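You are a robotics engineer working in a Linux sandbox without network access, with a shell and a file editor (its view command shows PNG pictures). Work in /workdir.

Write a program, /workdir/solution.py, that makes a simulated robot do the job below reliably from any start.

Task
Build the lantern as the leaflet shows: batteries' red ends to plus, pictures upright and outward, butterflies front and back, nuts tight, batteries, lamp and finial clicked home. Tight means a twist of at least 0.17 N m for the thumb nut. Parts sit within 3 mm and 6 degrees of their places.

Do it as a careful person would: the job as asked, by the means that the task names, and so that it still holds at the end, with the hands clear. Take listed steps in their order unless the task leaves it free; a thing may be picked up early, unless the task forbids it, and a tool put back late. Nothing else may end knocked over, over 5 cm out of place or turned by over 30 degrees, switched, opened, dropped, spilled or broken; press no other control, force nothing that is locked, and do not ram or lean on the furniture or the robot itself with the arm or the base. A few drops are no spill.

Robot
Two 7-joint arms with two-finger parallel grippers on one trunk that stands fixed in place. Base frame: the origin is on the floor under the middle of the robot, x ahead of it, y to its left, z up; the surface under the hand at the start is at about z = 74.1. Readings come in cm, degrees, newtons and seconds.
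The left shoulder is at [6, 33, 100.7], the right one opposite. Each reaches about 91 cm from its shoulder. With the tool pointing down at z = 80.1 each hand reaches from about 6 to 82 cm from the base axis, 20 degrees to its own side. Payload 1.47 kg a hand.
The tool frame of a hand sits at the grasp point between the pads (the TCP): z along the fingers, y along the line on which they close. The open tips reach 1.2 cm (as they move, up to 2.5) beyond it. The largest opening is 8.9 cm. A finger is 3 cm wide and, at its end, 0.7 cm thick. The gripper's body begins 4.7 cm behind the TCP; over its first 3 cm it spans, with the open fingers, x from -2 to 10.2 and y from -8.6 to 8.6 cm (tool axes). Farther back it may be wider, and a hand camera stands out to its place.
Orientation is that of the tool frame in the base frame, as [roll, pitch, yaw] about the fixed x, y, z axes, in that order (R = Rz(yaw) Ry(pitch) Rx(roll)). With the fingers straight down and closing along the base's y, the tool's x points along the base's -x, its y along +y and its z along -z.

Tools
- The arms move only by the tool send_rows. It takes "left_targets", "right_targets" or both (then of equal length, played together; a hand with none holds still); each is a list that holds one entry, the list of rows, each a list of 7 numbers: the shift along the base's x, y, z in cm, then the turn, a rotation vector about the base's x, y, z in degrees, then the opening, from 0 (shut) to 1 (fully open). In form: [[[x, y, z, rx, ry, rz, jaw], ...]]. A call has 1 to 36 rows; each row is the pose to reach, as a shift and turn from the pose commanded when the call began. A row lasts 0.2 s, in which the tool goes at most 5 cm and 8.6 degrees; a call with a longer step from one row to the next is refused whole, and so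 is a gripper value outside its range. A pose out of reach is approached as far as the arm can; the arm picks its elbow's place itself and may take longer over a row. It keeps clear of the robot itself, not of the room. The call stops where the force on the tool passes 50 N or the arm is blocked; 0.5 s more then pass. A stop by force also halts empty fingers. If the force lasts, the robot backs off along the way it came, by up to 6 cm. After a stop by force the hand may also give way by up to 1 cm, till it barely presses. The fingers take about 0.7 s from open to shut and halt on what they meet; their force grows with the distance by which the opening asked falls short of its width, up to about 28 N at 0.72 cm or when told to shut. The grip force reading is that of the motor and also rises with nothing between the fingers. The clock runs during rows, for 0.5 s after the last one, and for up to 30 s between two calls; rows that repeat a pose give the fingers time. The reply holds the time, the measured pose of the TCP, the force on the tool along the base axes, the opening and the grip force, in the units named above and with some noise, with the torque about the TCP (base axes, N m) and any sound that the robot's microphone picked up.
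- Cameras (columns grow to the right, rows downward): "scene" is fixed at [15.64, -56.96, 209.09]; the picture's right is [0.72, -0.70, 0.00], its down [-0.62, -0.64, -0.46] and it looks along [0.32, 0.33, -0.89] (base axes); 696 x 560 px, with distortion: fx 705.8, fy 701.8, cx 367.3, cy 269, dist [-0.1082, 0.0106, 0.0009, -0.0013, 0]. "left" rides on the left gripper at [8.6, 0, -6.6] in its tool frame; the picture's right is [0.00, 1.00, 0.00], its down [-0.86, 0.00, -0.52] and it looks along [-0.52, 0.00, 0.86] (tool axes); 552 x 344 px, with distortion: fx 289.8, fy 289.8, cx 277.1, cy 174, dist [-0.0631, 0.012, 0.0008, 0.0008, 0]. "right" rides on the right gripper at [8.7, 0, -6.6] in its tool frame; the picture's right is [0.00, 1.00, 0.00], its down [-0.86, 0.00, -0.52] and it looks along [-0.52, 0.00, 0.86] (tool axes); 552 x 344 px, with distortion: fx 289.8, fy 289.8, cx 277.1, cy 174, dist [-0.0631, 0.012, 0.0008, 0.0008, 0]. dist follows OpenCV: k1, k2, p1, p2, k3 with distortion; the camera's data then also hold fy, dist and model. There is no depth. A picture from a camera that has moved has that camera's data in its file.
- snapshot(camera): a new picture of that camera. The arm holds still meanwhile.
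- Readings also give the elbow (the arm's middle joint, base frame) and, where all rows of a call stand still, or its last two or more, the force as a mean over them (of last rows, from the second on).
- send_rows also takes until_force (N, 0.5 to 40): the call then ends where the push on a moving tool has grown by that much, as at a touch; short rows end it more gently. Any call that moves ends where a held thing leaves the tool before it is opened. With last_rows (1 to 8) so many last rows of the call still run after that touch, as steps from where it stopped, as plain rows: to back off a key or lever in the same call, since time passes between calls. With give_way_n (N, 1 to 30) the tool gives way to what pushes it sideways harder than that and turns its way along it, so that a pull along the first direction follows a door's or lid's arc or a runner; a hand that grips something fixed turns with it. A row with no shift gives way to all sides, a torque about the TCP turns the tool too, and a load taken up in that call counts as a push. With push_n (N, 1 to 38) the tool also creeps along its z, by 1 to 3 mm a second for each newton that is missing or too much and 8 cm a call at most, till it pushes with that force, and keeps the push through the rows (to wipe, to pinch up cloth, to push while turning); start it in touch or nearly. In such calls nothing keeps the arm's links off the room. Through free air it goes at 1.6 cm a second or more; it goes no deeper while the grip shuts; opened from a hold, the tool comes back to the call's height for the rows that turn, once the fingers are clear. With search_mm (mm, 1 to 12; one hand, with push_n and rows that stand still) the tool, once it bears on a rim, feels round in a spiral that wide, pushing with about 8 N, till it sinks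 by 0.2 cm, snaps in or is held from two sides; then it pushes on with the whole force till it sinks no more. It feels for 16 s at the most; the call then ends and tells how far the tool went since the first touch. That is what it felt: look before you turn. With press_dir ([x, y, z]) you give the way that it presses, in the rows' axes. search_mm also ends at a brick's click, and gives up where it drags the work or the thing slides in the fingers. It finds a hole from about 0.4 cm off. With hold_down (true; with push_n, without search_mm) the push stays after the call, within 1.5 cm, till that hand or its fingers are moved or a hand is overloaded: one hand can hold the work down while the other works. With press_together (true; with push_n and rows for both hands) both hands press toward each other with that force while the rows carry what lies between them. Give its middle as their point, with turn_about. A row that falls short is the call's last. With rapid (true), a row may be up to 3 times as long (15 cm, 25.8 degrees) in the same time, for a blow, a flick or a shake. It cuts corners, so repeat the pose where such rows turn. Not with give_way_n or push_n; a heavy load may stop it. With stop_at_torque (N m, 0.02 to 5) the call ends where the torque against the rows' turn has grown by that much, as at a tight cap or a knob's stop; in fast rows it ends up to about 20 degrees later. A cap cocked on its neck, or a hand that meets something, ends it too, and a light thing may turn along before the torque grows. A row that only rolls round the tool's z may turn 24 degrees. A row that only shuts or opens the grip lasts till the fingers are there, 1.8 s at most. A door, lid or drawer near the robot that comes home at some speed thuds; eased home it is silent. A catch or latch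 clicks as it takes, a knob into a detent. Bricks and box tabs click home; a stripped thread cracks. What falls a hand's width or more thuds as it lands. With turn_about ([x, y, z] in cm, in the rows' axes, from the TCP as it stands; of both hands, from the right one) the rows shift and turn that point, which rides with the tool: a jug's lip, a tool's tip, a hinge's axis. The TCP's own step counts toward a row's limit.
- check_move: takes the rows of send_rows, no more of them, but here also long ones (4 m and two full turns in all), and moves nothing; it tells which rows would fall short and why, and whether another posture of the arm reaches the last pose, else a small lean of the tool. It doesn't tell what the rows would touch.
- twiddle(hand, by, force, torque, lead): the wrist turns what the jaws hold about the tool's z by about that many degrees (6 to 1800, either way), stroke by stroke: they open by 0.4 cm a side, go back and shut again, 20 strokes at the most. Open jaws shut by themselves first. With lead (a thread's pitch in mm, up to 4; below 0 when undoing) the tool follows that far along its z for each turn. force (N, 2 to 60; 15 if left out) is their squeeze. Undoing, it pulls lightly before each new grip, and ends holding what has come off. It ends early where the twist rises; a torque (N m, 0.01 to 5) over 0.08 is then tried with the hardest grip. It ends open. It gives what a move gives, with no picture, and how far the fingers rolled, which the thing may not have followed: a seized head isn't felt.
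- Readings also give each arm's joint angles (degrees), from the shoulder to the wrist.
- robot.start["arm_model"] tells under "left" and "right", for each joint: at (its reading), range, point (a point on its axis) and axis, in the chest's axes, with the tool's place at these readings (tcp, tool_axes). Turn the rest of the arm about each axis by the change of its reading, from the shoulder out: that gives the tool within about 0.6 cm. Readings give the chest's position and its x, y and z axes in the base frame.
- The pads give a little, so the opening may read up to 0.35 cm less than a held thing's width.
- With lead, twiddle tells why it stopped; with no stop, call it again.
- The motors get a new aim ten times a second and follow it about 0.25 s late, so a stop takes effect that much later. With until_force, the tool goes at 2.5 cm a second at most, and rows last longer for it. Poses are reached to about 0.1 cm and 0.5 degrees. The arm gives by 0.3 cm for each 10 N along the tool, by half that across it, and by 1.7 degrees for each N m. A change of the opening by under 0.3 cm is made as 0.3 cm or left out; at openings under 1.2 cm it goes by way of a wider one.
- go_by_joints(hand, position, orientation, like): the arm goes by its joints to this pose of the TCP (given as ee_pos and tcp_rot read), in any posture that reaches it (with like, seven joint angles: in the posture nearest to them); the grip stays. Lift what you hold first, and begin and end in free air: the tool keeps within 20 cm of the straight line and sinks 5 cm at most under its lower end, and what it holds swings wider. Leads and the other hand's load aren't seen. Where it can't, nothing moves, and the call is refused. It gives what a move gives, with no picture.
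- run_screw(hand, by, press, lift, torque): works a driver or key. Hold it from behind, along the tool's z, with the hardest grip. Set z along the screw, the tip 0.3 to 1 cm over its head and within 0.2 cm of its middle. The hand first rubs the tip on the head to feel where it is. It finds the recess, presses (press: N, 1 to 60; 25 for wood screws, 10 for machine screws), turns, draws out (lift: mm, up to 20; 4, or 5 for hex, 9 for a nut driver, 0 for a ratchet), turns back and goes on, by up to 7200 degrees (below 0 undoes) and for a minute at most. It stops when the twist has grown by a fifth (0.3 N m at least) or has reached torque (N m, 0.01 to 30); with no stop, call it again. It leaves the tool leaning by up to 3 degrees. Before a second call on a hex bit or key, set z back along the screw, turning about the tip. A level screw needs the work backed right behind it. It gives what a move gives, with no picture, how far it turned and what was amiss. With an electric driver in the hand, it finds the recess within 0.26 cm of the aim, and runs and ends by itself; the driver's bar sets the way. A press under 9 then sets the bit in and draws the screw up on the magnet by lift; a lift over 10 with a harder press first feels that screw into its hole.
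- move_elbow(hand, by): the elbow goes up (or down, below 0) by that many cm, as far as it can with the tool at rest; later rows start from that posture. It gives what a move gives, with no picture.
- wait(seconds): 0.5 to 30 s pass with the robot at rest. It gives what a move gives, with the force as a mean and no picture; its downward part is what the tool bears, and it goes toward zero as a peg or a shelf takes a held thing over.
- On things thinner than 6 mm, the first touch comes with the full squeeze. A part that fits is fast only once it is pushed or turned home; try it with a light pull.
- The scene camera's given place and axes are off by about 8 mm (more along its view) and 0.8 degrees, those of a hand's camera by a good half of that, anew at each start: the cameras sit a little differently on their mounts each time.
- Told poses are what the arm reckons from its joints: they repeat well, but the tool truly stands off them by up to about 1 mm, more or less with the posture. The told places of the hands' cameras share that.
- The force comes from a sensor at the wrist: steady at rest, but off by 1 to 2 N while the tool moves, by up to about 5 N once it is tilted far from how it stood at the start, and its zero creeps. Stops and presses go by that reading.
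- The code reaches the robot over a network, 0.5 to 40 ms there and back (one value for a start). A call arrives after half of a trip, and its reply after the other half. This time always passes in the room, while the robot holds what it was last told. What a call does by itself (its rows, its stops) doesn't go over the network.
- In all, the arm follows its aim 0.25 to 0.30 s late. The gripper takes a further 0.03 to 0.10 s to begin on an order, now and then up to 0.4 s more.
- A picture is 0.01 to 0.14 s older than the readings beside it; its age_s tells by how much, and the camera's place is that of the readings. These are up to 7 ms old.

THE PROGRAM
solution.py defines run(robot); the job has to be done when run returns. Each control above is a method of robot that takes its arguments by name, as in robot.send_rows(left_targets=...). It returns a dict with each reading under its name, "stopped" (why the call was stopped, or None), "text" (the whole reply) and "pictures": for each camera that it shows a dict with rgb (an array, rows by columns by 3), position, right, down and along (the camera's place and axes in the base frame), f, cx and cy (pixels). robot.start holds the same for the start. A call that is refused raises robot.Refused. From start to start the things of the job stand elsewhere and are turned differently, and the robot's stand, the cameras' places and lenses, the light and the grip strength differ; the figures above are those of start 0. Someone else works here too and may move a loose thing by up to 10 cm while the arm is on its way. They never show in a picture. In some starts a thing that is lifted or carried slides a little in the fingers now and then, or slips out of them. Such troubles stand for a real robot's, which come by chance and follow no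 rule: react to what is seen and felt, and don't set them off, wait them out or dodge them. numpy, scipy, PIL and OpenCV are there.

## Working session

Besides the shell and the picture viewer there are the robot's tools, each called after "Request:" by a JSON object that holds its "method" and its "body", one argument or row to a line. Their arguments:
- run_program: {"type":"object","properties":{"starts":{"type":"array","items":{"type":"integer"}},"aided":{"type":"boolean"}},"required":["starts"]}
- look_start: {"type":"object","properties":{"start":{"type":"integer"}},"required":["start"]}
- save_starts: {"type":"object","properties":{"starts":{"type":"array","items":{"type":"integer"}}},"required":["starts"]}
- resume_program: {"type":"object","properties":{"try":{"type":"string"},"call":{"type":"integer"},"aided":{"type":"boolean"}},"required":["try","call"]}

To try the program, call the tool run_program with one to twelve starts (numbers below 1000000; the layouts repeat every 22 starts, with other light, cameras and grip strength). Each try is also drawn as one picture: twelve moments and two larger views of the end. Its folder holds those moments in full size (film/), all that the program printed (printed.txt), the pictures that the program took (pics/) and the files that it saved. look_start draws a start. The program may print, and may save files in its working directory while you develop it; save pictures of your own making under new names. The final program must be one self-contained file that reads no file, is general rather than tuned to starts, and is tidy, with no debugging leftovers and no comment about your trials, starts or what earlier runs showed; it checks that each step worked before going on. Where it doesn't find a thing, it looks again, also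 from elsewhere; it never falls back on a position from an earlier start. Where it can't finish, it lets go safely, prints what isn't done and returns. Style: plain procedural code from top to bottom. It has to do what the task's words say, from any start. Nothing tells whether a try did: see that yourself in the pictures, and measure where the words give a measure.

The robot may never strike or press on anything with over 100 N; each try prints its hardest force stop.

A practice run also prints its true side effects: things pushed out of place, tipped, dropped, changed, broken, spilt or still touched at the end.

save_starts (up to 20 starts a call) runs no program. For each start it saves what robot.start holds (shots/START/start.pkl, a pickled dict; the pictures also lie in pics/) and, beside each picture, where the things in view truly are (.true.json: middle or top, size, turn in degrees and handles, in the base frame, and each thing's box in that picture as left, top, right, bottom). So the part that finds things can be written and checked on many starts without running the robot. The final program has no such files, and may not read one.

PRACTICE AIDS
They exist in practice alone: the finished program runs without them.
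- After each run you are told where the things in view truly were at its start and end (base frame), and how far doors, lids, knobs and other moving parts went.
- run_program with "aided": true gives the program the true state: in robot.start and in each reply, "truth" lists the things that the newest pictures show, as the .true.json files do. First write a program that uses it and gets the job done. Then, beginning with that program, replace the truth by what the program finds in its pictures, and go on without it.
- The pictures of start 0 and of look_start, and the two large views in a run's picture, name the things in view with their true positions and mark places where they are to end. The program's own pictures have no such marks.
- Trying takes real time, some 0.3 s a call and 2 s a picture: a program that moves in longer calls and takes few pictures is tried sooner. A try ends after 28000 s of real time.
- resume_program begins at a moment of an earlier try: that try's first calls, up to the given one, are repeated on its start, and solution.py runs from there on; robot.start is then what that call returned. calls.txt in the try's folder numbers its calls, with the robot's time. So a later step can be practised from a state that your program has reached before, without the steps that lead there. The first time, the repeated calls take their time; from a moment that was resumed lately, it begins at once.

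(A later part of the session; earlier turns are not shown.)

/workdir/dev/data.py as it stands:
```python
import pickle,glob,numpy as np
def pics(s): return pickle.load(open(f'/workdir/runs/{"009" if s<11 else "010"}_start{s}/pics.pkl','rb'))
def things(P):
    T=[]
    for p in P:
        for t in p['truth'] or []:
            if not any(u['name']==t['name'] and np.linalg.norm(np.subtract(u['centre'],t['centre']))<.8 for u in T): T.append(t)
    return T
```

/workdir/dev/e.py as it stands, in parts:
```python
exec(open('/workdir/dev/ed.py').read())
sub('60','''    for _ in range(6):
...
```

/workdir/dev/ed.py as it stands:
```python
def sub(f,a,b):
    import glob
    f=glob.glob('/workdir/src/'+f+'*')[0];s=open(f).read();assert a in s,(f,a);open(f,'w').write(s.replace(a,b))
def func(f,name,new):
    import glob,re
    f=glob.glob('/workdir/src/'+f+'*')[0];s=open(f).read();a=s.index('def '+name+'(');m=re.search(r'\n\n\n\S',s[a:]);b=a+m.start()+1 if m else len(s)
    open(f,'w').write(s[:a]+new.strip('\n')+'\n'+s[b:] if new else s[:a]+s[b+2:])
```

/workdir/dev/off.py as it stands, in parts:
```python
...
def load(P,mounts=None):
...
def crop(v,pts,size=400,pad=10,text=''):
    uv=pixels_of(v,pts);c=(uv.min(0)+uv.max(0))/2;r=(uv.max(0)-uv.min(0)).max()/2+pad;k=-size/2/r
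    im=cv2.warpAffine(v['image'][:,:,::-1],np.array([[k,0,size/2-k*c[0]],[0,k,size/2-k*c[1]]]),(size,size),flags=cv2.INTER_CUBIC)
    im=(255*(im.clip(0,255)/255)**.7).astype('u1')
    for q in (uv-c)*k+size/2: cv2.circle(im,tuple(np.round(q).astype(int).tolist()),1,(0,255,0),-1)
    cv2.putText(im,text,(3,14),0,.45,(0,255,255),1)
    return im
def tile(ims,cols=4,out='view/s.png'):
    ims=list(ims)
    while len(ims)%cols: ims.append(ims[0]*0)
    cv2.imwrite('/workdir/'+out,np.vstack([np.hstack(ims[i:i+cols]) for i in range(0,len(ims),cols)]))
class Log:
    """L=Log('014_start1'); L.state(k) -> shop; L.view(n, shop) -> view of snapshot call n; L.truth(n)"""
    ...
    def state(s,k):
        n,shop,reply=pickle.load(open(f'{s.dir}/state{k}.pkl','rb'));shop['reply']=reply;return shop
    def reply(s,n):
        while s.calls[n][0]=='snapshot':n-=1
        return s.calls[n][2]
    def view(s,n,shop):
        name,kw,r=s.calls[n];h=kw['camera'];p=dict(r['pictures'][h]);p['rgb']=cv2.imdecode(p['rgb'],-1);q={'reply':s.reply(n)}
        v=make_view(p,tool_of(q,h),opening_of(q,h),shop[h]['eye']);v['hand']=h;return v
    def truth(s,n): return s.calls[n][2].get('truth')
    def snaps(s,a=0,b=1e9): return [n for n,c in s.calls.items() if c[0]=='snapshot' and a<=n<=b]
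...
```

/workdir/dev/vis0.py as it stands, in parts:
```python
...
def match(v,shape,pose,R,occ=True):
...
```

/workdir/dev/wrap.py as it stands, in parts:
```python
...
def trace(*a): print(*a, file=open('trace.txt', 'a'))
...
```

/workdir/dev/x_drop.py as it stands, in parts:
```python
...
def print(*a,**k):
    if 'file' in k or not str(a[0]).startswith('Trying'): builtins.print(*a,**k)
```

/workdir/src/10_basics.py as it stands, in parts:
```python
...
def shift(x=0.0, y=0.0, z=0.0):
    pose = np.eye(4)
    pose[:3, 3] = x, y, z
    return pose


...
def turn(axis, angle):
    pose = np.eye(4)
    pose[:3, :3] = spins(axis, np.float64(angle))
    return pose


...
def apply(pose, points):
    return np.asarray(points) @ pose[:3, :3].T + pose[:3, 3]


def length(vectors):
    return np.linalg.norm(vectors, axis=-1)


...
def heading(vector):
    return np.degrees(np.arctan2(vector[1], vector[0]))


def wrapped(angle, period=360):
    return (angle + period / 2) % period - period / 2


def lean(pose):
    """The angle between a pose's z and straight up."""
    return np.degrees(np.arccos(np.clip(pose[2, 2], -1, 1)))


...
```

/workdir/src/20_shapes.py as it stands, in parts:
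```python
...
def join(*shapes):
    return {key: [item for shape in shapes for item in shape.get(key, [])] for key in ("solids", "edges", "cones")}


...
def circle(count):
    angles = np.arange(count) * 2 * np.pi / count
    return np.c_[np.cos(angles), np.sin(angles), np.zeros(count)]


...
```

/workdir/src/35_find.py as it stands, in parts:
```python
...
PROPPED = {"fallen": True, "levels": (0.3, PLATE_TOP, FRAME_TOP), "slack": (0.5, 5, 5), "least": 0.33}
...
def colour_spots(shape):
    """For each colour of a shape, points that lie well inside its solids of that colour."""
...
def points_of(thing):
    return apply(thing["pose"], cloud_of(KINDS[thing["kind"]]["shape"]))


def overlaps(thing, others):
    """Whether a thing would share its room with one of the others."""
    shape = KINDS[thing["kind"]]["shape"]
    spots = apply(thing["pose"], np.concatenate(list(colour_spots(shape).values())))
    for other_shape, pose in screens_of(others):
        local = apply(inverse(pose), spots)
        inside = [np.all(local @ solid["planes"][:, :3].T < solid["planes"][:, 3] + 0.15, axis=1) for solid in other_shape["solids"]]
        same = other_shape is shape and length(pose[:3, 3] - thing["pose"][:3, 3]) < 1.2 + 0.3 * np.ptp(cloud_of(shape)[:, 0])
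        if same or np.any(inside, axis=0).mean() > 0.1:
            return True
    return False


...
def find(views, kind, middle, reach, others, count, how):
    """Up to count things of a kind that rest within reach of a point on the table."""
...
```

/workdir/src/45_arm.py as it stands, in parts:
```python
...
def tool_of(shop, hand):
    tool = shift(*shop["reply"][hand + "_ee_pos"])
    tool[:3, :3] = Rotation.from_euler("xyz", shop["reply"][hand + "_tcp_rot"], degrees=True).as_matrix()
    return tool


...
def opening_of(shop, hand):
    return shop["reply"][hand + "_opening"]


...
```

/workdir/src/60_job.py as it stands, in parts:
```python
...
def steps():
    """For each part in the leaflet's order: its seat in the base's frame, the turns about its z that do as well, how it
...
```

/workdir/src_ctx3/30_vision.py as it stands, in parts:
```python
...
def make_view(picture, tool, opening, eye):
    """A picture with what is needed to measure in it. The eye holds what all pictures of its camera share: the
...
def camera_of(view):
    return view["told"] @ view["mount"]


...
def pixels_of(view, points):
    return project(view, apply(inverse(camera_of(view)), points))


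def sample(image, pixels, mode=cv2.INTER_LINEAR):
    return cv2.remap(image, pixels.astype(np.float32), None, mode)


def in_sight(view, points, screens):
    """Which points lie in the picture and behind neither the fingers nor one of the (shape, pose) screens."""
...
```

```bash
cd /workdir && cat dev/v.py; cat dev/p.sh; PAT=. W=170 dev/p.sh 023_start46 870 915 | grep -v "send_rows\|go_by" | head -50
```

```text
exec(open('/workdir/dev/off.py').read())
L=Log(sys.argv[1]);shop=L.state(int(sys.argv[2]));ns=eval(sys.argv[3])
ns=[min(L.snaps(),key=lambda m:abs(m-n)) for n in ns]
tile([drawn(L.view(n,shop),[],str(n),float(os.environ.get('K',1))) for n in ns],int(os.environ.get('C',3)))
#!/bin/bash
# dev/p.sh RUN [from [to]] : compact print; notes + calls with options/stops/sounds
awk -v a=${2:-0} -v b=${3:-99999} '{ if (match($0,/^ *[.#][0-9]+/)) { s=substr($0,RSTART,RLENGTH); gsub(/[ .#]/,"",s); n=s+0 } if (n>=a && n<=b) print }' $(ls /workdir/runs/$1*/trace.txt /workdir/runs/$1*/printed.txt 2>/dev/null | tail -1) | grep -E "${PAT:-^[^ ]|^  [^ ]|heard|stopped|push_n|twid|reach}" | sed -E 's/stopped in row ([0-9]+) \((left|right) hand\): the force on the tool changed.*/STOP/; s/; the commanded pose.*//; s/-0\.0( |\])/0\1/g; s/([ \[])0\.0( |\])/\10\2/g' | cut -c1-${W:-220}
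   .870 go_b r  [44.88 -12.0 89.38] F [-1.2 0.3 -0.4] T [-0.02 -0.03 -0.01] o 2.83
   .871 send r  [44.92 -12.04 83.15] F [-1.1 0.5 -0.2] T [-0.03 -0.06 0.01] o 2.83
   .872 send r  [44.91 -12.05 83.13] F [-1.1 0.6 -0.3] T [-0.04 -0.03 0.04] o 3.92
   .874 send r  [42.83 -11.75 80.18] F [-1.0 0.3 -0.2] T [-0.01 -0.03 0] o 3.92
#875 t1294 near finial 0.54 0.55 [-0.02 0.02 0 0.0 0 -0.28]
   .876 send r {'until_force': 6} [40.99 -11.75 77.38] F [-1.1 0.5 -0.2] T [-0.04 -0.04 0.02] o 3.92
   .877 send r  [41.0 -11.74 77.4] F [-1.0 0.6 0.3] T [-0.03 -0.06 0.01] o 2.35
   .878 send r  [40.93 -11.69 80.42] F [-1.0 0.5 -0.3] T [-0.04 -0.02 0.02] o 3.21
   .879 send r  [40.93 -11.69 80.42] F [-1.0 0.4 -0.4] T [-0.03 -0.01 0.01] o 0.0
#879 t1300 DROP finial [40.93 -11.69 80.42] height 2.99
#879 t1300 TROUBLE the finial slipped out
   .880 send r  [40.93 -11.7 80.42] F [-0.9 0.4 -0.3] T [-0.03 -0.02 0.01] o 2.81
   .881 send r  [40.9 -11.73 83.36] F [-1.3 0.6 -0.5] T [-0.04 -0.02 0.03] o 2.81
   .882 send r  [40.95 -11.72 99.39] F [-1.1 0.1 -0.6] T [-0.01 0 -0.03] o 2.81
   .883 go_b r  [40.14 16.17 101.63] F [-0.3 0 -0.7] T [-0.01 -0.02 -0.02] o 2.81
   .884 send r  [40.09 16.13 101.69] F [-0.7 0.1 -0.2] T [-0.02 -0.07 0] o 8.83
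   .886 go_b r  [27.89 3.97 101.69] F [-0.4 0 0.0] T [0.01 -0.02 -0.01] o 8.83
   .888 go_b r  [40.15 -8.26 101.74] F [-0.2 -0.2 0] T [0.03 -0.01 -0.02] o 8.83
#889 t1316 lantern 0.27 [-2.14 3.66 0.02 0 0 4.53]
#889 t1316 lantern 0.48 [-0.13 3.94 -0.1 0 0 2.77]
#889 t1316 lantern 0.48 [-2.01 1.82 -0.1 0 0 2.77]
#889 t1316 lantern 0.48 [-0.01 1.94 -0.1 0 0 2.77]
#889 t1316 lantern 0.48 [0 0 -0.1 0 0 0.03]
   .890 go_b r  [33.34 -20.2 96.46] F [-0.5 -0.1 0.1] T [0.02 -0.04 -0.02] o 8.83
   .892 go_b r  [29.69 -6.76 96.47] F [-0.6 -0.2 0.1] T [0.03 -0.05 -0.01] o 8.83
   .894 go_b r  [46.81 -6.75 96.48] F [-0.8 0 -0.2] T [-0.01 -0.09 -0.02] o 8.83
#895 t1335 candidate finial 1.0 [34.22 -5.47 75.05] 77.7 0.41
   .896 go_b r  [35.68 -7.99 94.3] F [-0.5 -0.1 0] T [0 -0.04 -0.02] o 8.83
   .897 send r  [35.67 -8.04 87.53] F [-0.2 0.1 -0.2] T [-0.01 0 -0.02] o 8.83
   .899 go_b r  [36.03 -39.96 105.96] F [-0.6 0 0.0] T [0 -0.05 -0.02] o 8.83
   .900 go_b l  [35.65 -8.13 89.31] F [0.3 0.7 -0.7] T [-0.1 0.04 -0.01] o 8.88
   .901 send l  [35.72 -7.96 87.49] F [1.0 0.5 -0.7] T [-0.08 0.16 0] o 8.88
   .903 send l  [35.66 -7.89 89.43] F [0.3 0.5 -0.8] T [-0.07 0.04 -0.01] o 8.88
   .904 go_b l  [35.95 40.09 106.03] F [0.3 0.5 -0.7] T [-0.09 0.05 -0.01] o 8.88
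   .905 go_b r  [28.22 -4.2 92.45] F [-0.4 -0.2 -0.2] T [0.02 -0.02 -0.01] o 8.88
#906 t1356 confirm finial [34.18 -5.15 74.68] 72.58 0.32
#906 t1356   truth
   .907 go_b r  [35.98 -40.04 106.07] F [-0.4 0.1 -0.2] T [-0.02 -0.03 -0.01] o 8.83
   .908 go_b l  [41.91 36.16 104.71] F [0.3 0.3 -0.7] T [-0.06 0.05 0] o 8.88
   .910 go_b l  [63.79 38.05 104.7] F [0.3 0.6 -0.8] T [-0.09 0.05 -0.02] o 8.88
   .912 go_b l  [62.13 14.7 104.63] F [0.7 0.3 -0.7] T [-0.06 0.1 0] o 8.88
   .914 go_b l  [52.49 -3.3 104.73] F [0.3 0.2 -0.6] T [-0.02 0.03 -0.02] o 8.88
```

```bash
cd /workdir && PAT=. W=170 dev/p.sh 023_start49 1290 1330 | grep -v "send_rows\|go_by" | head -30; cat dev/wrap.py
```

```text
   .1291 send r  [41.98 17.96 80.71] F [0.3 1.2 0.1] T [-0.16 0.05 0.01] o 3.84
#1292 t2354 near finial 0.65 0.71 [0.01 -0.01 -0.01 0 0.0 0]
   .1293 send r {'until_force': 6} [42.0 17.98 77.47] F [0.5 1.3 0.4] T [-0.18 0.08 0.02] o 3.84
   .1294 send r  [41.98 17.95 77.49] F [0.1 1.1 1.0] T [-0.16 0.04 0.01] o 2.41
   .1295 send r  [41.95 17.93 80.5] F [0.3 1.2 -0.1] T [-0.16 0.05 0.01] o 3.33
   .1296 send r  [41.95 17.93 80.5] F [0.3 1.2 -0.1] T [-0.16 0.06 0.01] o 0.0
#1296 t2360 DROP finial [41.95 17.93 80.5] height 2.99
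#1296 t2360 TROUBLE the finial slipped out
   .1297 send r  [41.95 17.93 80.5] F [0.5 1.1 -0.2] T [-0.16 0.08 0.01] o 2.8
   .1298 send r  [42.0 17.97 83.56] F [0.3 1.2 0] T [-0.15 0.05 0.01] o 2.8
   .1299 go_b r  [43.88 12.29 101.15] F [0.2 1.0 -0.4] T [-0.14 0.03 0.02] o 2.8
   .1300 send r  [43.9 12.29 101.17] F [0.1 1.1 -0.2] T [-0.15 0.02 0] o 8.88
   .1302 go_b r  [37.8 -10.49 101.18] F [0.5 1.2 -0.1] T [-0.16 0.1 0] o 8.88
   .1304 go_b r  [25.55 1.74 101.15] F [0.2 1.3 0] T [-0.18 0.05 -0.02] o 8.88
#1305 t2375 lantern 0.41 [3.86 2.14 -0.03 0 0 -0.43]
#1305 t2375 lantern 0.44 [3.94 0.14 -0.04 0 0 -0.53]
#1305 t2375 lantern 0.44 [0.02 -1.99 -0.06 0 0 -0.53]
#1305 t2375 lantern 0.44 [0 0 -0.06 0 0 0.01]
   .1306 go_b r  [32.13 17.95 95.9] F [0.2 1.1 -0.3] T [-0.15 0.05 -0.03] o 8.88
   .1308 go_b r  [46.87 9.42 95.97] F [0.2 1.0 0.2] T [-0.13 0.04 0.01] o 8.88
   .1310 go_b r  [44.13 21.66 97.84] F [0.3 1.0 -0.1] T [-0.12 0.04 0] o 8.88
   .1312 go_b r  [52.2 -15.18 106.52] F [0.4 1.6 0] T [-0.21 0.04 -0.01] o 8.88
   .1313 go_b r  [35.98 -40.03 106.04] F [0.1 1.1 -0.1] T [-0.15 0.03 0] o 8.88
   .1314 go_b l  [41.85 36.15 104.68] F [-0.9 0 -0.1] T [0 -0.12 0.01] o 8.88
   .1316 go_b l  [63.78 38.02 104.7] F [-1.2 0 -0.5] T [-0.03 -0.19 -0.01] o 8.88
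   .1318 go_b l  [62.14 14.92 104.66] F [-1.1 0 -0.4] T [-0.01 -0.17 -0.01] o 8.88
   .1320 go_b l  [52.46 -3.28 104.76] F [-1.1 0.3 -0.7] T [-0.05 -0.17 -0.03] o 8.88
   .1322 go_b l  [35.71 6.12 104.68] F [-1.2 -0.2 -0.6] T [0.04 -0.16 -0.02] o 8.88
   .1324 go_b l  [40.22 21.86 104.64] F [-0.9 -0.3 -0.5] T [0.05 -0.11 0] o 8.88
   .1326 go_b l  [35.92 39.96 105.96] F [-1.3 0.4 -0.7] T [-0.05 -0.19 0.01] o 8.88


# ---- development wrapper
import pickle, time, traceback, os
np.set_printoptions(precision=2, suppress=True, linewidth=220)
DEV = dict(n=0, log=[], truth=None, t=0)
def fmt(a):
    if isinstance(a, str): return a
    try: return str(np.round(np.array(a, float), 2).tolist()).replace(', ', ' ')
    except Exception: return str(a)
def trace(*a): print(*a, file=open('trace.txt', 'a'))
def note(*a): trace(f"#{DEV['n']} t{DEV['t']:.0f}", *map(fmt, a))
def checkpoint(shop, todo):
    note('=== STEP', len(steps()) - len(todo), todo[0]['kind'] if todo else 'end', 'cpu', time.process_time())
    pickle.dump((DEV['n'], {k: v for k, v in shop.items() if k not in ('robot', 'reply')}, {k: v for k, v in shop['reply'].items() if k != 'pictures'}), open(f'state{len(steps()) - len(todo)}.pkl', 'wb'))
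class Spy:
    def __init__(s, r): s.r = r; s.start = r.start; s.Refused = r.Refused
    def __getattr__(s, name):
        def call(**kw):
            try: r = getattr(s.r, name)(**kw)
            except s.Refused as e:
                DEV['log'].append((name, kw, str(e))); note('REFUSED', name, str(e)[:200]); raise
            DEV['n'] += 1; DEV['t'] = r.get('time_s', DEV['t']); q = dict(r)
            q['pictures'] = {c: {**p, 'rgb': cv2.imencode('.png', np.asarray(p['rgb']))[1]} for c, p in (r.get('pictures') or {}).items()}
            DEV['log'].append((name, kw, q))
            if name == 'snapshot': DEV['truth'] = r.get('truth')
            else:
                h = kw.get('hand') or ('left' if 'left_targets' in kw else 'right')
                extra = [l for l in r['text'].split('\n') if not l.startswith(('left_', 'right_', 'chest', 'time_s')) and 'joints allow' not in l]
                opts = {k: v for k, v in kw.items() if k not in ('hand', 'like', 'position', 'orientation') and not k.endswith('targets')}
                if h + '_ee_pos' in r: trace(f"   .{DEV['n']} {name[:4]} {h[0]}", opts or '', fmt(r[h + '_ee_pos']), 'F', fmt(r[h + '_force']), 'T', fmt(r[h + '_wrist_torque']), 'o', r[h + '_opening'], *extra)
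            return r
        return call
real_run = run
def run(robot):
    try:
        if RESUME:
            k, (n, shop, _) = RESUME; shop['robot'] = Spy(robot); shop['reply'] = _; DEV['n'] = n
            resumed(shop, k)
        else: real_run(Spy(robot))
    except Exception: trace(traceback.format_exc()[-1500:]); print(traceback.format_exc()[-150:])
    finally:
        pickle.dump(({k: v for k, v in robot.start.items() if k != 'pictures'}, DEV['log']), open('log.pkl', 'wb')); note('END cpu', time.process_time())
def resumed(shop, k): build(shop, steps()[k:])
RESUME = None
```

```bash
cd /workdir && cat > /tmp/a.py <<'E'
exec(open('/workdir/dev/off.py').read())
ims=[]
for run,c,a,b in(('023_start46',(35.4,-4.4,75.5),890,906),('023_start49',(41.5,13.1,75.4),1300,1311)):
    L=Log(run);shop=L.state(18)
    for n in L.snaps(a,b)[:6]:
        v=L.view(n,shop);ims.append(crop(v,np.array(c)+3*circle(4),260,5,str(n)))
tile(ims,6)
E
python /tmp/a.py
```

```text
(no output)
```

View /workdir/view/s.png

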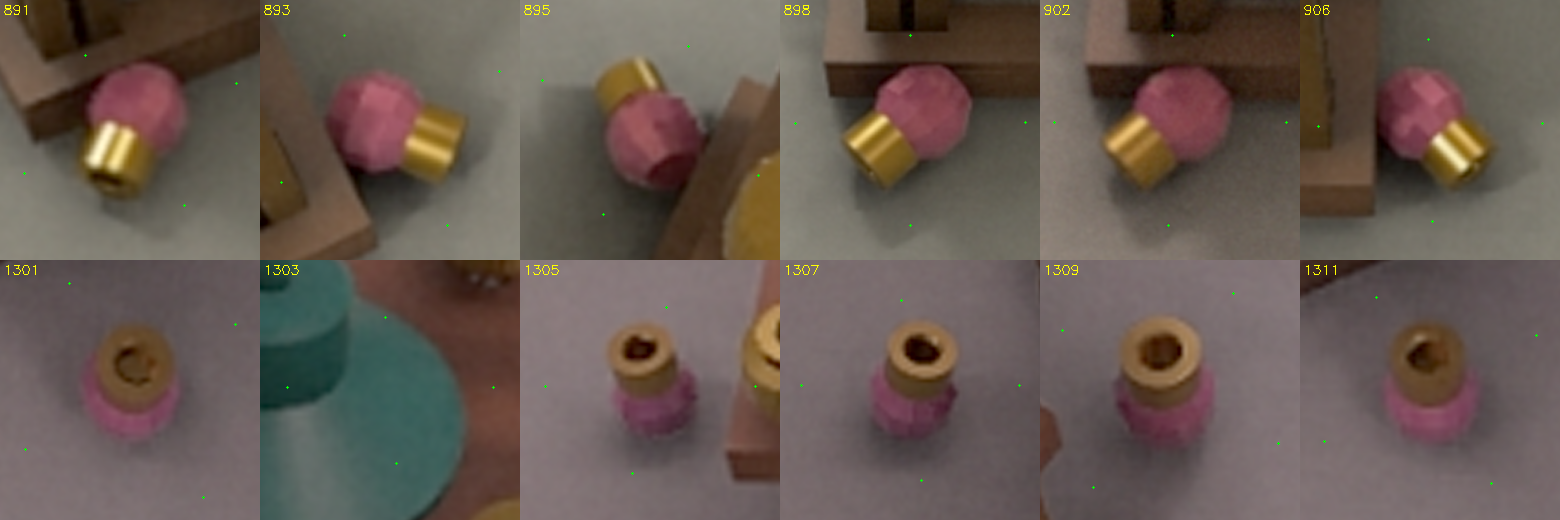

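```bash
cd /workdir; cat > /tmp/a.py <<'E'
exec(open('/workdir/dev/off.py').read())
ims=[]
for run,name,k,a in(('023_start44','lamp',2,180),('023_start49','lamp',2,288),('023_start52','panel',9,627),('023_start49','panel',9,758)):
    L=Log(run);shop=L.state(k);ns=L.snaps(a,a+40)[:6]
    T=[t for n in ns for t in L.truth(n) if name in t['name'] and t['tilt']>60];t=T[-1];print(run,a,{k:t[k] for k in t if k!='box'})
    for n in ns:
        v=L.view(n,shop);ims.append(crop(v,np.array(t['centre'])+7*circle(4),260,5,str(n)))
tile(ims,6)
E
python /tmp/a.py | cut -c1-300; cat /tmp/tp0.txt /tmp/tp1.txt | cut -c1-150
```

```text
023_start44 180 {'name': 'lamp unit', 'centre': [72.4, -45.4, 76.2], 'size': [6.3, 5.8, 4.8], 'yaw': -80.0, 'tilt': 139, 'foot_top_z': [72.3, 80.0]}
023_start49 288 {'name': 'lamp unit', 'centre': [38.1, -31.4, 75.8], 'size': [6.3, 5.8, 4.8], 'yaw': 9.0, 'tilt': 139, 'foot_top_z': [71.9, 79.7]}
023_start52 627 {'name': 'butterfly panel', 'centre': [71.1, 2.9, 75.3], 'size': [7.8, 0.4, 8.7], 'yaw': -144.0, 'tilt': 104, 'foot_top_z': [73.7, 77.0]}
023_start49 758 {'name': 'tulip panel', 'centre': [64.4, -3.6, 75.4], 'size': [7.8, 0.4, 8.7], 'yaw': -86.0, 'tilt': 108, 'foot_top_z': [73.7, 77.0]}
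0 [ 40. -11.]82 8s ba(ba28)R0/5 buR16/8 tuR16/7 24s
1 [52. -2.]65 9s baR0/12 tuL13/6 frR20/7 roR10/3 16s
```

View /workdir/view/s.png

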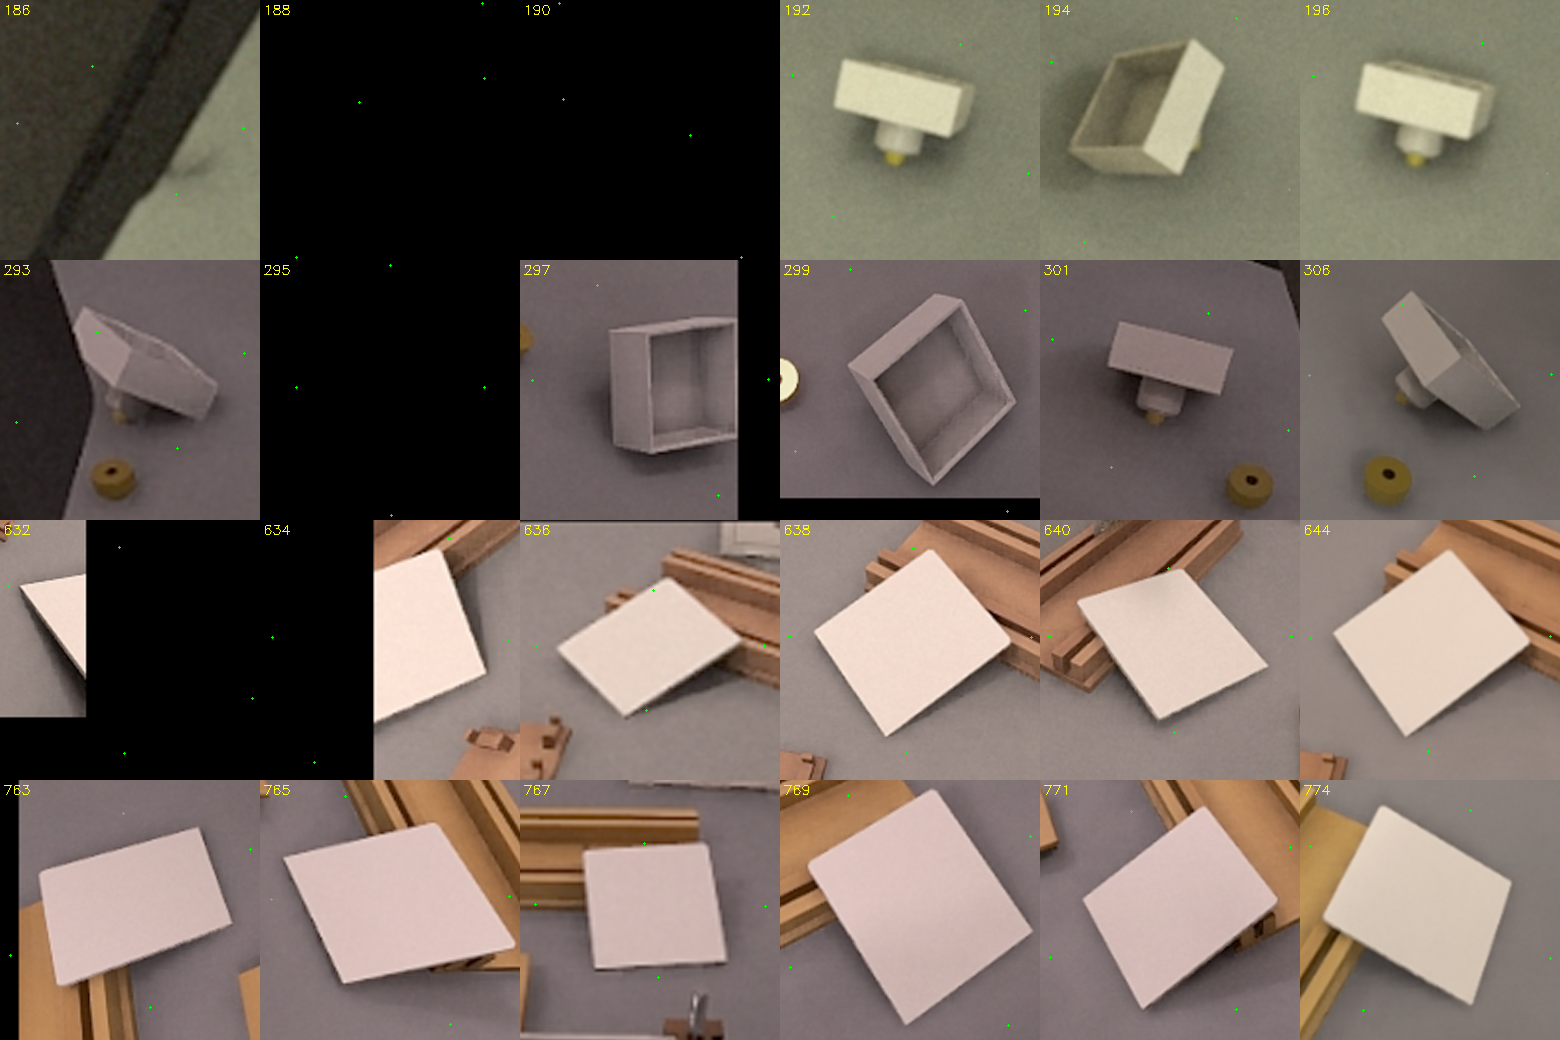

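```bash
cd /workdir && cat > dev/cases.py <<'E'
# collects the views after each drop/slip with the truth of the part -> dev/cases.pkl
exec(open('/workdir/dev/off.py').read())
import re
NAME=dict(butterfly='butterfly',tulip='tulip',nut='nut',post='post',lamp='lamp',shade='shade',finial='finial',battery='batter',roof='roof',frame='frame',base='base')
out=[]
for d in sorted(sum((glob.glob(f'/workdir/runs/{r}_*') for r in sys.argv[1:]),[])):
    run=os.path.basename(d)
    if not os.path.exists(d+'/log.pkl'): continue
    txt=open(d+'/trace.txt').read()
    if 'slipped out' not in txt: continue
    L=Log(run);k=None
    for l in txt.split('\n'):
        m=re.match(r'#(\d+) t\d+ === STEP (\d+)',l)
        if m:k=int(m[2])
        m=re.match(r'#(\d+) t\d+ TROUBLE (the (\w+) slipped out|the hand was stopped)',l)
        if m and k is not None:
            n=int(m[1]);kind=steps()[k]['kind'];ns=L.snaps(n,n+45)[:9]
            before=L.state(k);known=[points_of(t).mean(0) for t in before['things'] if t['kind']==kind]
            T=[t for q in ns[3:] for t in L.truth(q) or [] if NAME[kind] in t['name']]
            T=sorted(T,key=lambda t:-round(min([length(t['centre']-p) for p in known]+[99])+(t.get('tilt',0)>20 and kind!='battery')*5,0))[:1]
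            if T: out.append((run,k,n,kind,ns,T[0]['centre'],T[0].get('tilt',0),T[0].get('yaw'),round(T[0]['centre'][2]-before['table'],1)))
pickle.dump(out,open('/workdir/dev/cases.pkl','wb'))
for kind in NAME: print(kind,' '.join(f"{i}:{c[6]}/{c[8]}" for i,c in enumerate(out) if c[3]==kind))
E
python dev/cases.py 018 022 023 2>&1 | cut -c1-400; cat /tmp/tp0.txt /tmp/tp1.txt | cut -c1-150
```

```text
butterfly 4:4/4.9 30:90/2.2 36:90/0.2
tulip 19:108/1.6 29:90/0.2 37:90/0.2
nut 1:0/12.9 7:0/12.9 13:0/12.9 21:0/0.7 22:180/0.7 23:0/0.7 24:0/12.9 38:0/12.9 39:0/-67.7
post 5:1/19.6 6:180/19.5 11:90/1.1 18:90/1.1 27:0/4.6 28:90/1.1 35:90/1.1
lamp 9:0/2.4 17:139/2.0 32:0/2.4
shade 10:90/1.6 33:90/1.6 34:90/1.6
finial 
battery 0:25/3.8 8:48/0.7 15:136/0.7 16:0/0.7 26:138/0.7 31:7/0.7
roof 2:0/2.5 3:0/18.6 14:0/2.6 25:0/2.5
frame 12:0/0.5 20:0/0.5
base 
0 [ 40. -11.]82 8s ba(ba28)R0/5 buR16/8 tuR16/7 24s
2 [40.  6.]90 10s buL15/8 tuL8/6 buL16/8 tuL34/10 roR10/3 fi(fi6)R56/12 25s
4 [34. -2.]0 11s baR8/8 buL5/7 buL7/7 tuL18/7 18s
1 [52. -2.]65 9s baR0/12 tuL13/6 frR20/7 roR10/3 16s
3 [62.  8.]10 9s shR10/3 poL10/3 buL6/7 tuL5/6 buL6/7 tuL15/7 nu(nu0)L0/3 nu(nu0)L0/3 roR10/3 fiL49/13 38s
```

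```bash
cd /workdir && sed -i "s/if 'slipped out' not in txt/if 'TROUBLE' not in txt/" dev/cases.py && python dev/cases.py 018 022 023 2>&1 | cut -c1-400; python - <<'E'
import pickle
c=pickle.load(open('/workdir/dev/cases.pkl','rb'))
for i,x in enumerate(c):
    if x[3] in('butterfly','tulip'):print(i,x[0],x[1],x[2],x[5:])
E
```

```text
butterfly 0:1/19.0 8:4/4.9 21:0/6.1 28:90/0.3 49:83/0.9 69:90/2.2 80:2/4.9 82:104/1.5 98:90/0.2
tulip 29:90/0.3 48:4/5.0 50:90/0.2 58:108/1.6 68:90/0.2 74:90/1.8 81:88/0.3 83:91/1.1 99:90/0.2
nut 1:180/0.8 4:27/18.3 5:0/12.9 11:0/12.9 12:0/18.3 13:0/12.9 14:0/0.7 15:0/0.7 16:0/0.7 22:0/12.8 31:0/0.8 38:0/12.9 52:0/0.7 53:0/0.7 60:0/0.7 61:180/0.7 62:0/0.7 63:0/12.9 76:0/12.9 85:0/0.7 86:180/0.7 87:180/12.9 88:180/12.9 89:180/12.9 90:180/12.9 91:180/12.9 100:0/12.9 101:0/-67.7
post 9:1/19.6 10:180/19.5 20:90/1.0 26:0/6.5 27:0/6.1 36:90/1.1 43:0/4.6 47:90/1.1 57:90/1.1 66:0/4.6 67:90/1.1 73:90/1.1 97:90/1.1
lamp 18:139/2.0 24:0/2.5 34:0/2.4 42:0/2.4 45:0/2.4 56:139/2.0 71:0/2.4 79:0/2.4 94:0/2.4
shade 19:90/1.6 25:90/1.7 35:90/1.6 46:90/1.6 72:90/1.6 95:90/1.6 96:90/1.6
finial 
battery 2:171/3.8 3:25/3.8 17:21/0.7 33:48/0.7 40:17/0.7 41:13/0.7 44:88/0.7 54:136/0.7 55:0/0.7 65:138/0.7 70:125/0.7 78:76/0.7 93:7/0.7
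roof 6:0/2.5 7:0/18.6 23:0/2.5 32:0/2.6 39:0/2.6 64:0/2.5 77:0/2.5 92:0/2.5
frame 30:0/0.6 37:0/0.5 51:0/0.5 59:0/0.5 75:0/0.5 84:0/0.5
base 
0 018_start12 8 236 ([52.7, -28.4, 92.3], 1, 59.0, np.float64(19.0))
8 022_start57 10 311 ([78.2, 4.9, 79.2], 4, -89.0, np.float64(4.9))
21 023_start44 10 724 ([39.4, -16.0, 80.3], 0, -7.0, np.float64(6.1))
28 023_start45 8 1526 ([56.4, 23.8, 74.7], 90, -142.0, np.float64(0.3))
29 023_start45 9 1596 ([51.4, 8.1, 74.7], 90, -81.0, np.float64(0.3))
48 023_start48 9 509 ([71.8, 20.0, 79.8], 4, -95.0, np.float64(5.0))
49 023_start48 10 596 ([67.0, -5.7, 75.7], 83, -169.0, np.float64(0.9))
50 023_start48 11 674 ([61.7, -0.8, 75.0], 90, -33.0, np.float64(0.2))
58 023_start49 11 758 ([64.4, -3.6, 75.4], 108, -86.0, np.float64(1.6))
68 023_start50 9 499 ([56.3, -19.4, 73.5], 90, -31.0, np.float64(0.2))
69 023_start50 10 629 ([76.2, -0.5, 75.5], 90, -88.0, np.float64(2.2))
74 023_start51 9 542 ([58.9, 13.4, 74.9], 90, -133.0, np.float64(1.8))
80 023_start52 8 507 ([68.5, -7.6, 78.7], 2, -122.0, np.float64(4.9))
81 023_start52 9 567 ([68.3, 5.7, 74.1], 88, -125.0, np.float64(0.3))
82 023_start52 10 627 ([71.1, 2.9, 75.3], 104, -144.0, np.float64(1.5))
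83 023_start52 11 759 ([67.5, 5.1, 74.9], 91, -21.0, np.float64(1.1))
98 023_start53 8 747 ([63.5, 30.6, 73.2], 90, 153.0, np.float64(0.2))
99 023_start53 9 803 ([62.4, 20.6, 73.2], 90, -125.0, np.float64(0.2))
```

```bash
cd /workdir; cat > /tmp/a.py <<'E'
exec(open('/workdir/dev/off.py').read())
ims=[];C=pickle.load(open('/workdir/dev/cases.pkl','rb'));LL={}
for i in (28,29,49,50,68,69,74,81,83,98,99,82):
    run,k,a,kind,ns,c,*_=C[i]
    L=LL[run]=LL.get(run) or Log(run);shop=L.state(k)
    V=[L.view(n,shop) for n in ns];v=min(V,key=lambda v:length(camera_of(v)[:3,3]-c)+100*(~in_sight(v,c+6*circle(8),[])).sum())
    ims.append(crop(v,np.array(c)+6*circle(4),380,8,str(i)))
tile(ims,4)
E
python /tmp/a.py | cut -c1-300
```

```text
(no output)
```

View /workdir/view/s.png

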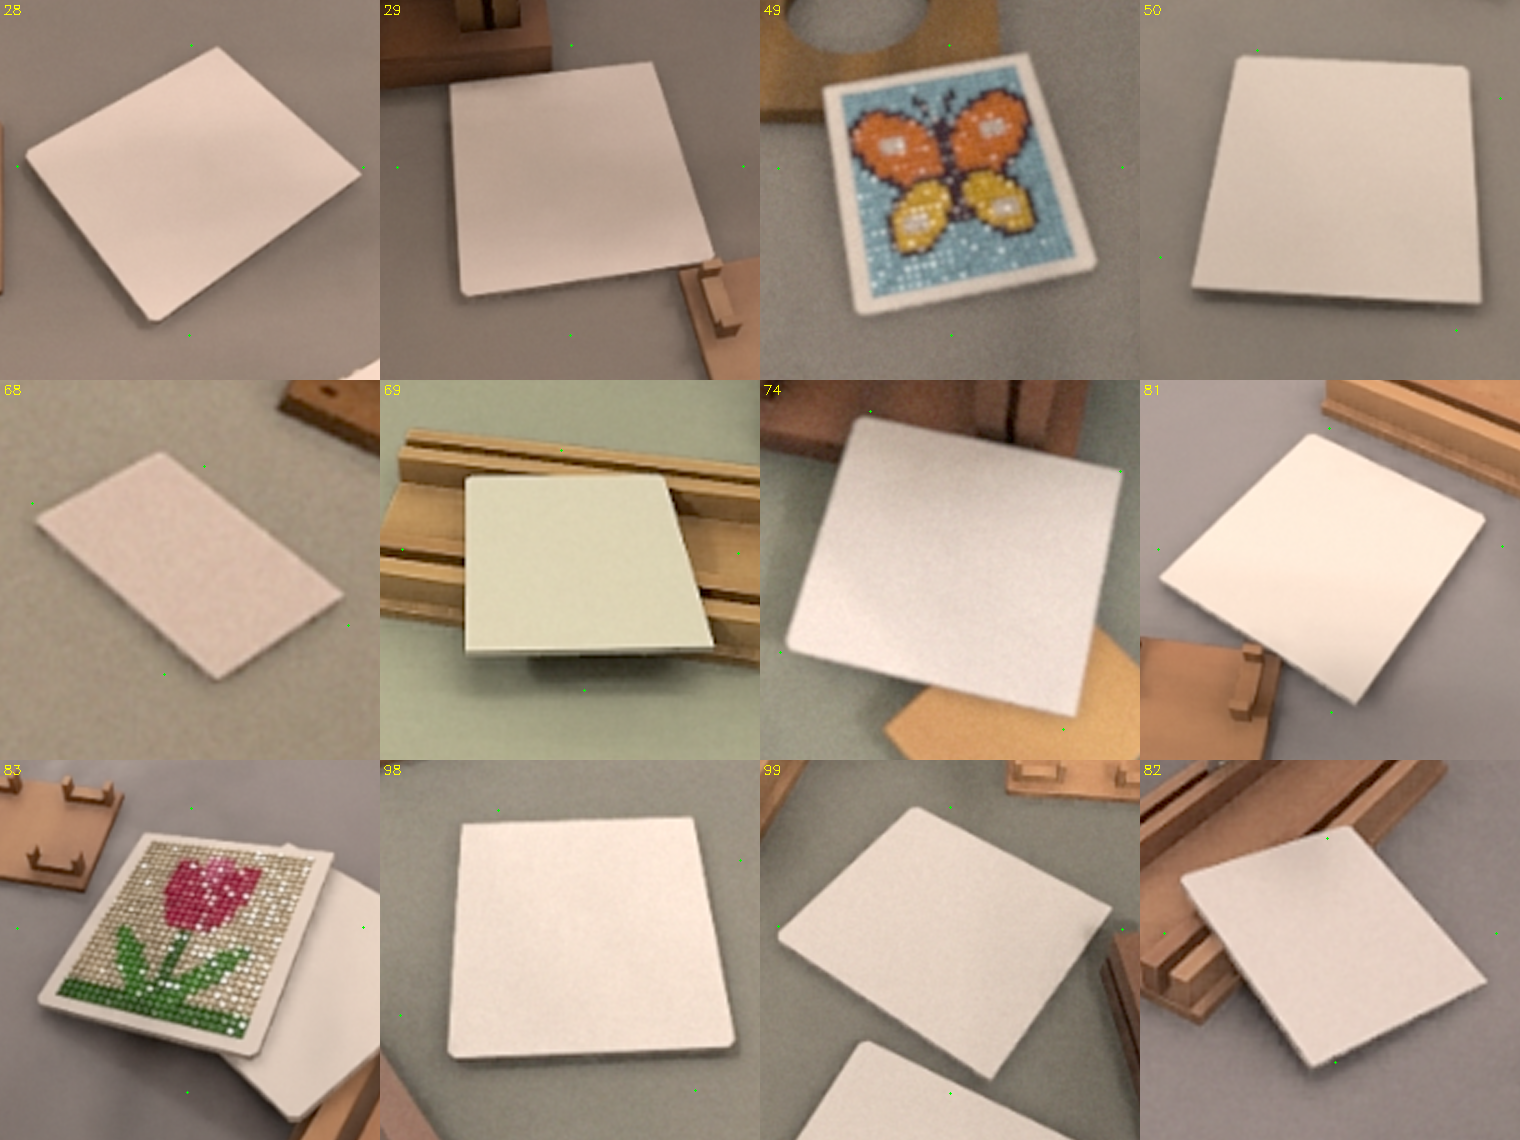

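```bash
cd /workdir; cat > /tmp/a.py <<'E'
exec(open('/workdir/dev/off.py').read())
C=pickle.load(open('/workdir/dev/cases.pkl','rb'));LL={};out={}
C+=[('023_start46',18,879,'finial',None,[35.4,-4.4,75.5],123),('023_start49',18,1296,'finial',None,[41.5,13.1,75.4],180)]
for i,(run,k,a,kind,ns,c,tl,*_) in enumerate(C):
    if run not in LL: LL={run:Log(run)}
    L=LL[run];shop=L.state(k);ns=L.snaps(a,a+70)[:21]
    if kind in('roof','frame') or c[2]<60 or c[2]>shop['table']+12: continue
    P=[]
    for n in ns:
        name,kw,r=L.calls[n];h=kw['camera'];q={'reply':L.reply(n)};P.append((n,h,r['pictures'][h],tool_of(q,h),opening_of(q,h)))
    out[i]=(run,k,a,kind,np.array(c),tl,shop,P)
pickle.dump(out,open('/workdir/dev/casepics.pkl','wb'));print(len(out))
E
python /tmp/a.py; ls -la dev/casepics.pkl; cat >> dev/off.py <<'E'
def case(i,D=[]):
    """-> kind, true centre, tilt, shop (without the part), the first three free-hand views that show the place, all such views"""
    if not D: D.append(pickle.load(open('/workdir/dev/casepics.pkl','rb')))
    run,k,a,kind,c,tl,shop,P=D[0][i];shop=dict(shop)
    V=[make_view({**p,'rgb':cv2.imdecode(p['rgb'],-1)},T,o,shop[h]['eye'])|{'n':n} for n,h,p,T,o in P[3:] if o>8.7]
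    V=[v for v in V if in_sight(v,c+2*circle(6),[]).all()]
    shop['things']=[t for t in shop['things'] if t['kind']!=kind or t['seat'] is not None]
    return kind,c,tl,shop,V[:3],V
E
cat > /tmp/b.py <<'E'
exec(open('/workdir/dev/off.py').read())
for i in (28,29,49,50,58,68,69,74,81,82,83,98,99):
    kind,c,tl,shop,V,_=case(i);side=kind if i in(49,83) else "panel's back"
    br=[np.round((sample(v['image'],pixels_of(v,c+2*circle(6))[None])[0].mean(0)/v['table']).max(),2) for v in V]
    o=[i,tl,np.array(br)]
    for sl in ((.5,5,5),(.7,10,10)):
        t=time.time();f=find(V,side,np.r_[c[:2]+3,shop['table']],(18,18),shop['things'],3,{**PROPPED,'slack':sl,'least':.2})
        o+=['|',*[np.round([length(points_of(x).mean(0)-c),lean(x['pose']),x['quality']],2) for x in f[:1]],round(time.time()-t)]
    print(*o)
E
python /tmp/b.py
```

```text
71
-rw-r--r-- 1 agent agent 307567691 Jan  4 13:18 dev/casepics.pkl
28 90 [2.32 2.38 2.07] | [ 0.05 89.84  0.82] 3 | [ 0.05 89.84  0.82] 3
29 90 [2.01 2.39 2.55] | [ 0.07 90.19  0.81] 4 | [ 0.07 90.19  0.8 ] 4
49 83 [1.2  1.36 1.21] | [ 0.59 82.79  0.75] 1 | [ 0.59 82.79  0.75] 1
50 90 [2.18 2.17 2.75] | [ 0.14 89.63  0.81] 4 | [ 0.14 89.64  0.81] 4
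58 108 [2.38 2.34 1.99] | [18.59 93.7   0.21] 3 | [ 19.11 119.69   0.37] 3
68 90 [1.46 1.6  1.62] | [ 0.14 90.2   0.81] 1 | [ 0.14 90.19  0.81] 1
69 90 [1.61 1.87 1.81] | [14.91 79.59  0.27] 3 | [14.74 77.51  0.28] 3
74 90 [1.81 1.84 2.09] | [ 0.1  89.34  0.84] 2 | [ 0.1  89.34  0.84] 2
81 88 [2.01 1.88 2.23] | [ 0.14 92.07  0.85] 3 | [ 0.14 92.07  0.85] 3
82 104 [2.07 1.92 2.32] | [14.49 79.14  0.33] 2 | [14.45 78.83  0.35] 2
83 91 [1.26 1.44 1.13] | [ 0.35 91.23  0.73] 5 | [ 0.35 91.23  0.73] 6
98 90 [2.33 2.21 2.23] | [ 0.22 90.06  0.76] 1 | [ 0.22 90.06  0.76] 1
99 90 [2.14 2.33 2.46] | [ 0.25 89.69  0.89] 2 | [ 0.25 89.7   0.89] 2
```

```bash
cd /workdir && python - <<'E'
exec(open('dev/ed.py').read())
sub('35','''    """Whether a thing would share its room with one of the others."""''','''    """Whether a thing would share its room with one of the others, rather than lie beside it or on it."""''')
sub('35','''list(colour_spots(shape).values())))
    for other_shape''','''list(colour_spots(shape).values()))) + 0.35 * Z
    for other_shape''')
E
sed -i 's/for i in (28,29,49,50,58,68,69,74,81,82,83,98,99)/for i in (49,58,69,74,82,83)/' /tmp/b.py; python /tmp/b.py
```

```text
49 83 [1.2  1.36 1.21] | [ 0.59 82.79  0.75] 1 | [ 0.59 82.79  0.75] 1
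58 108 [2.38 2.34 1.99] | [ 0.09 72.12  0.81] 4 | [ 0.09 72.12  0.81] 4
69 90 [1.61 1.87 1.81] | [ 0.32 89.19  0.7 ] 3 | [ 0.32 89.2   0.7 ] 4
74 90 [1.81 1.84 2.09] | [ 0.1  89.34  0.84] 3 | [ 0.1  89.34  0.84] 3
82 104 [2.07 1.92 2.32] | [ 0.13 76.13  0.86] 3 | [ 0.13 76.14  0.86] 3
83 91 [1.26 1.44 1.13] | [ 0.35 91.23  0.73] 6 | [ 0.35 91.23  0.73] 6
```

```bash
cd /workdir && cat > /tmp/b.py <<'E'
exec(open('/workdir/dev/off.py').read())
C=pickle.load(open('/workdir/dev/cases.pkl','rb'));out={}
def full(views,pose,d):
    r=[]
    for view,x in itertools.product(views,(-1,1)):
        pts=apply(pose,np.array([[x*(3.9-a),0,a] for a in (-.25,d,.6)]))
        if in_sight(view,pts,[]).all():
            o,c,i=sample(view['image'],pixels_of(view,pts)[None])[0];r.append(((c-o)@(i-o),(i-o)@(i-o)))
    r=np.array(r);return r[:,0].sum()/r[:,1].sum()
for i in (28,29,50,58,68,69,74,81,82,98,99,49,83):
    kind,c,tl,shop,V,_=case(i);side="panel's back" if i not in(49,83) else kind
    f=find(V,side,np.r_[c[:2]+3,shop['table']],(18,18),shop['things'],3,PROPPED)[0]
    W=[f['pose'],f['pose']@shift(z=8.7)@turn(Y,180)];W.sort(key=lambda p:abs(wrapped(heading(p[:3,0])-C[i][7])));out[i]=W[0]
    print(i,round(wrapped(heading(W[0][:3,0])-C[i][7])),*[np.round([full(V,p,d) for p in W],2) for d in (.04,.08,.12)])
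pickle.dump(out,open('/workdir/dev/panelposes.pkl','wb'))
E
python /tmp/b.py
```

```text
28 0 [-0.01  0.75] [0.19 0.9 ] [0.53 0.98]
29 0 [0.23 0.34] [0.45 0.48] [0.65 0.62]
50 0 [0.33 0.44] [0.51 0.63] [0.68 0.79]
58 0 [0.4  0.66] [0.64 0.88] [0.86 0.99]
68 1 [0.17 0.82] [0.32 0.97] [0.45 1.02]
69 0 [0.78 0.34] [0.91 0.54] [1.   0.71]
74 0 [0.38 0.51] [0.54 0.69] [0.69 0.83]
81 1 [0.39 0.49] [0.62 0.75] [0.86 0.91]
82 0 [0.32 0.48] [0.59 0.75] [0.82 0.95]
98 0 [0.22 0.61] [0.42 0.81] [0.7  0.95]
99 0 [0.34 0.59] [0.58 0.79] [0.78 0.94]
49 1 [0.5  0.63] [0.71 0.83] [0.92 1.  ]
83 -1 [0.03 0.94] [0.   1.13] [0.   1.29]
```

```bash
cd /workdir && cat > /tmp/b.py <<'E'
exec(open('/workdir/dev/off.py').read())
PO=pickle.load(open('/workdir/dev/panelposes.pkl','rb'))
def corner_fullness(views, pose, th):
    inward, shares = np.arange(-0.3, 0.7, 0.02), []
    for view, side in itertools.product(views, (-1, 1)):
        corner = apply(pose, np.stack(np.meshgrid(side * (3.9 - inward), [0.15], inward), -1)[0])
        patch = sample(view["image"], pixels_of(view, corner))[..., 2]
        patch = (patch - np.median(patch[0])) / max(patch[-1, -1] - np.median(patch[0]), 10)
        shares.append(patch[np.argmax(patch[:, -1] > th), np.argmax(patch[-1] > th)])
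    return np.median(shares)
for i,p in PO.items():
    kind,c,tl,shop,V,A=case(i);W=[p,p@shift(z=8.7)@turn(Y,180)];N=sorted(A,key=lambda v:length(camera_of(v)[:3,3]-c))[:3]
    print(i,*[np.round([corner_fullness(U,p,d) for p in W],2) for U in(V,N) for d in (.7,.8,.9)],[int(length(camera_of(v)[:3,3]-c)) for v in N])
E
python /tmp/b.py
```

```text
28 [0.02 0.57] [0.23 0.69] [0.3  0.87] [0.03 0.55] [0.14 0.71] [0.26 0.81] [21, 21, 21]
29 [0.24 0.44] [0.37 0.63] [0.54 0.85] [-0.02  0.58] [0.07 0.7 ] [0.22 0.88] [21, 21, 21]
50 [0.28 0.49] [0.45 0.65] [0.66 0.85] [0.01 0.56] [0.09 0.67] [0.27 0.87] [15, 20, 22]
58 [0.16 0.54] [0.27 0.69] [0.53 0.85] [0.16 0.54] [0.27 0.69] [0.53 0.85] [29, 30, 31]
68 [0.25 0.46] [0.44 0.63] [0.6  0.84] [-0.12  0.76] [-0.15  0.78] [-0.12  0.82] [22, 22, 22]
69 [0.22 0.66] [0.41 0.7 ] [0.57 0.93] [0.22 0.66] [0.41 0.7 ] [0.57 0.93] [28, 30, 35]
74 [0.34 0.5 ] [0.5  0.65] [0.73 0.83] [0.2  0.51] [0.36 0.66] [0.63 0.82] [22, 22, 22]
81 [0.1  0.59] [0.15 0.73] [0.36 0.86] [-0.06  0.6 ] [0.01 0.7 ] [0.15 0.83] [15, 20, 22]
82 [0.35 0.61] [0.42 0.73] [0.58 0.87] [0.35 0.61] [0.42 0.73] [0.58 0.87] [31, 31, 32]
98 [0.11 0.51] [0.22 0.71] [0.37 0.78] [0.01 0.48] [0.07 0.67] [0.21 0.74] [22, 22, 22]
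99 [0.2  0.53] [0.37 0.66] [0.6  0.84] [-0.02  0.48] [0.07 0.7 ] [0.22 0.85] [22, 22, 22]
49 [0.15 0.36] [0.22 0.46] [0.31 0.56] [-0.03  0.51] [-0.04  0.59] [-0.06  0.69] [14, 17, 22]
83 [-0.92 -0.  ] [-0.85  0.07] [-0.64  0.11] [ 0.12 -0.03] [ 0.12 -0.04] [ 0.07 -0.07] [13, 18, 18]
```

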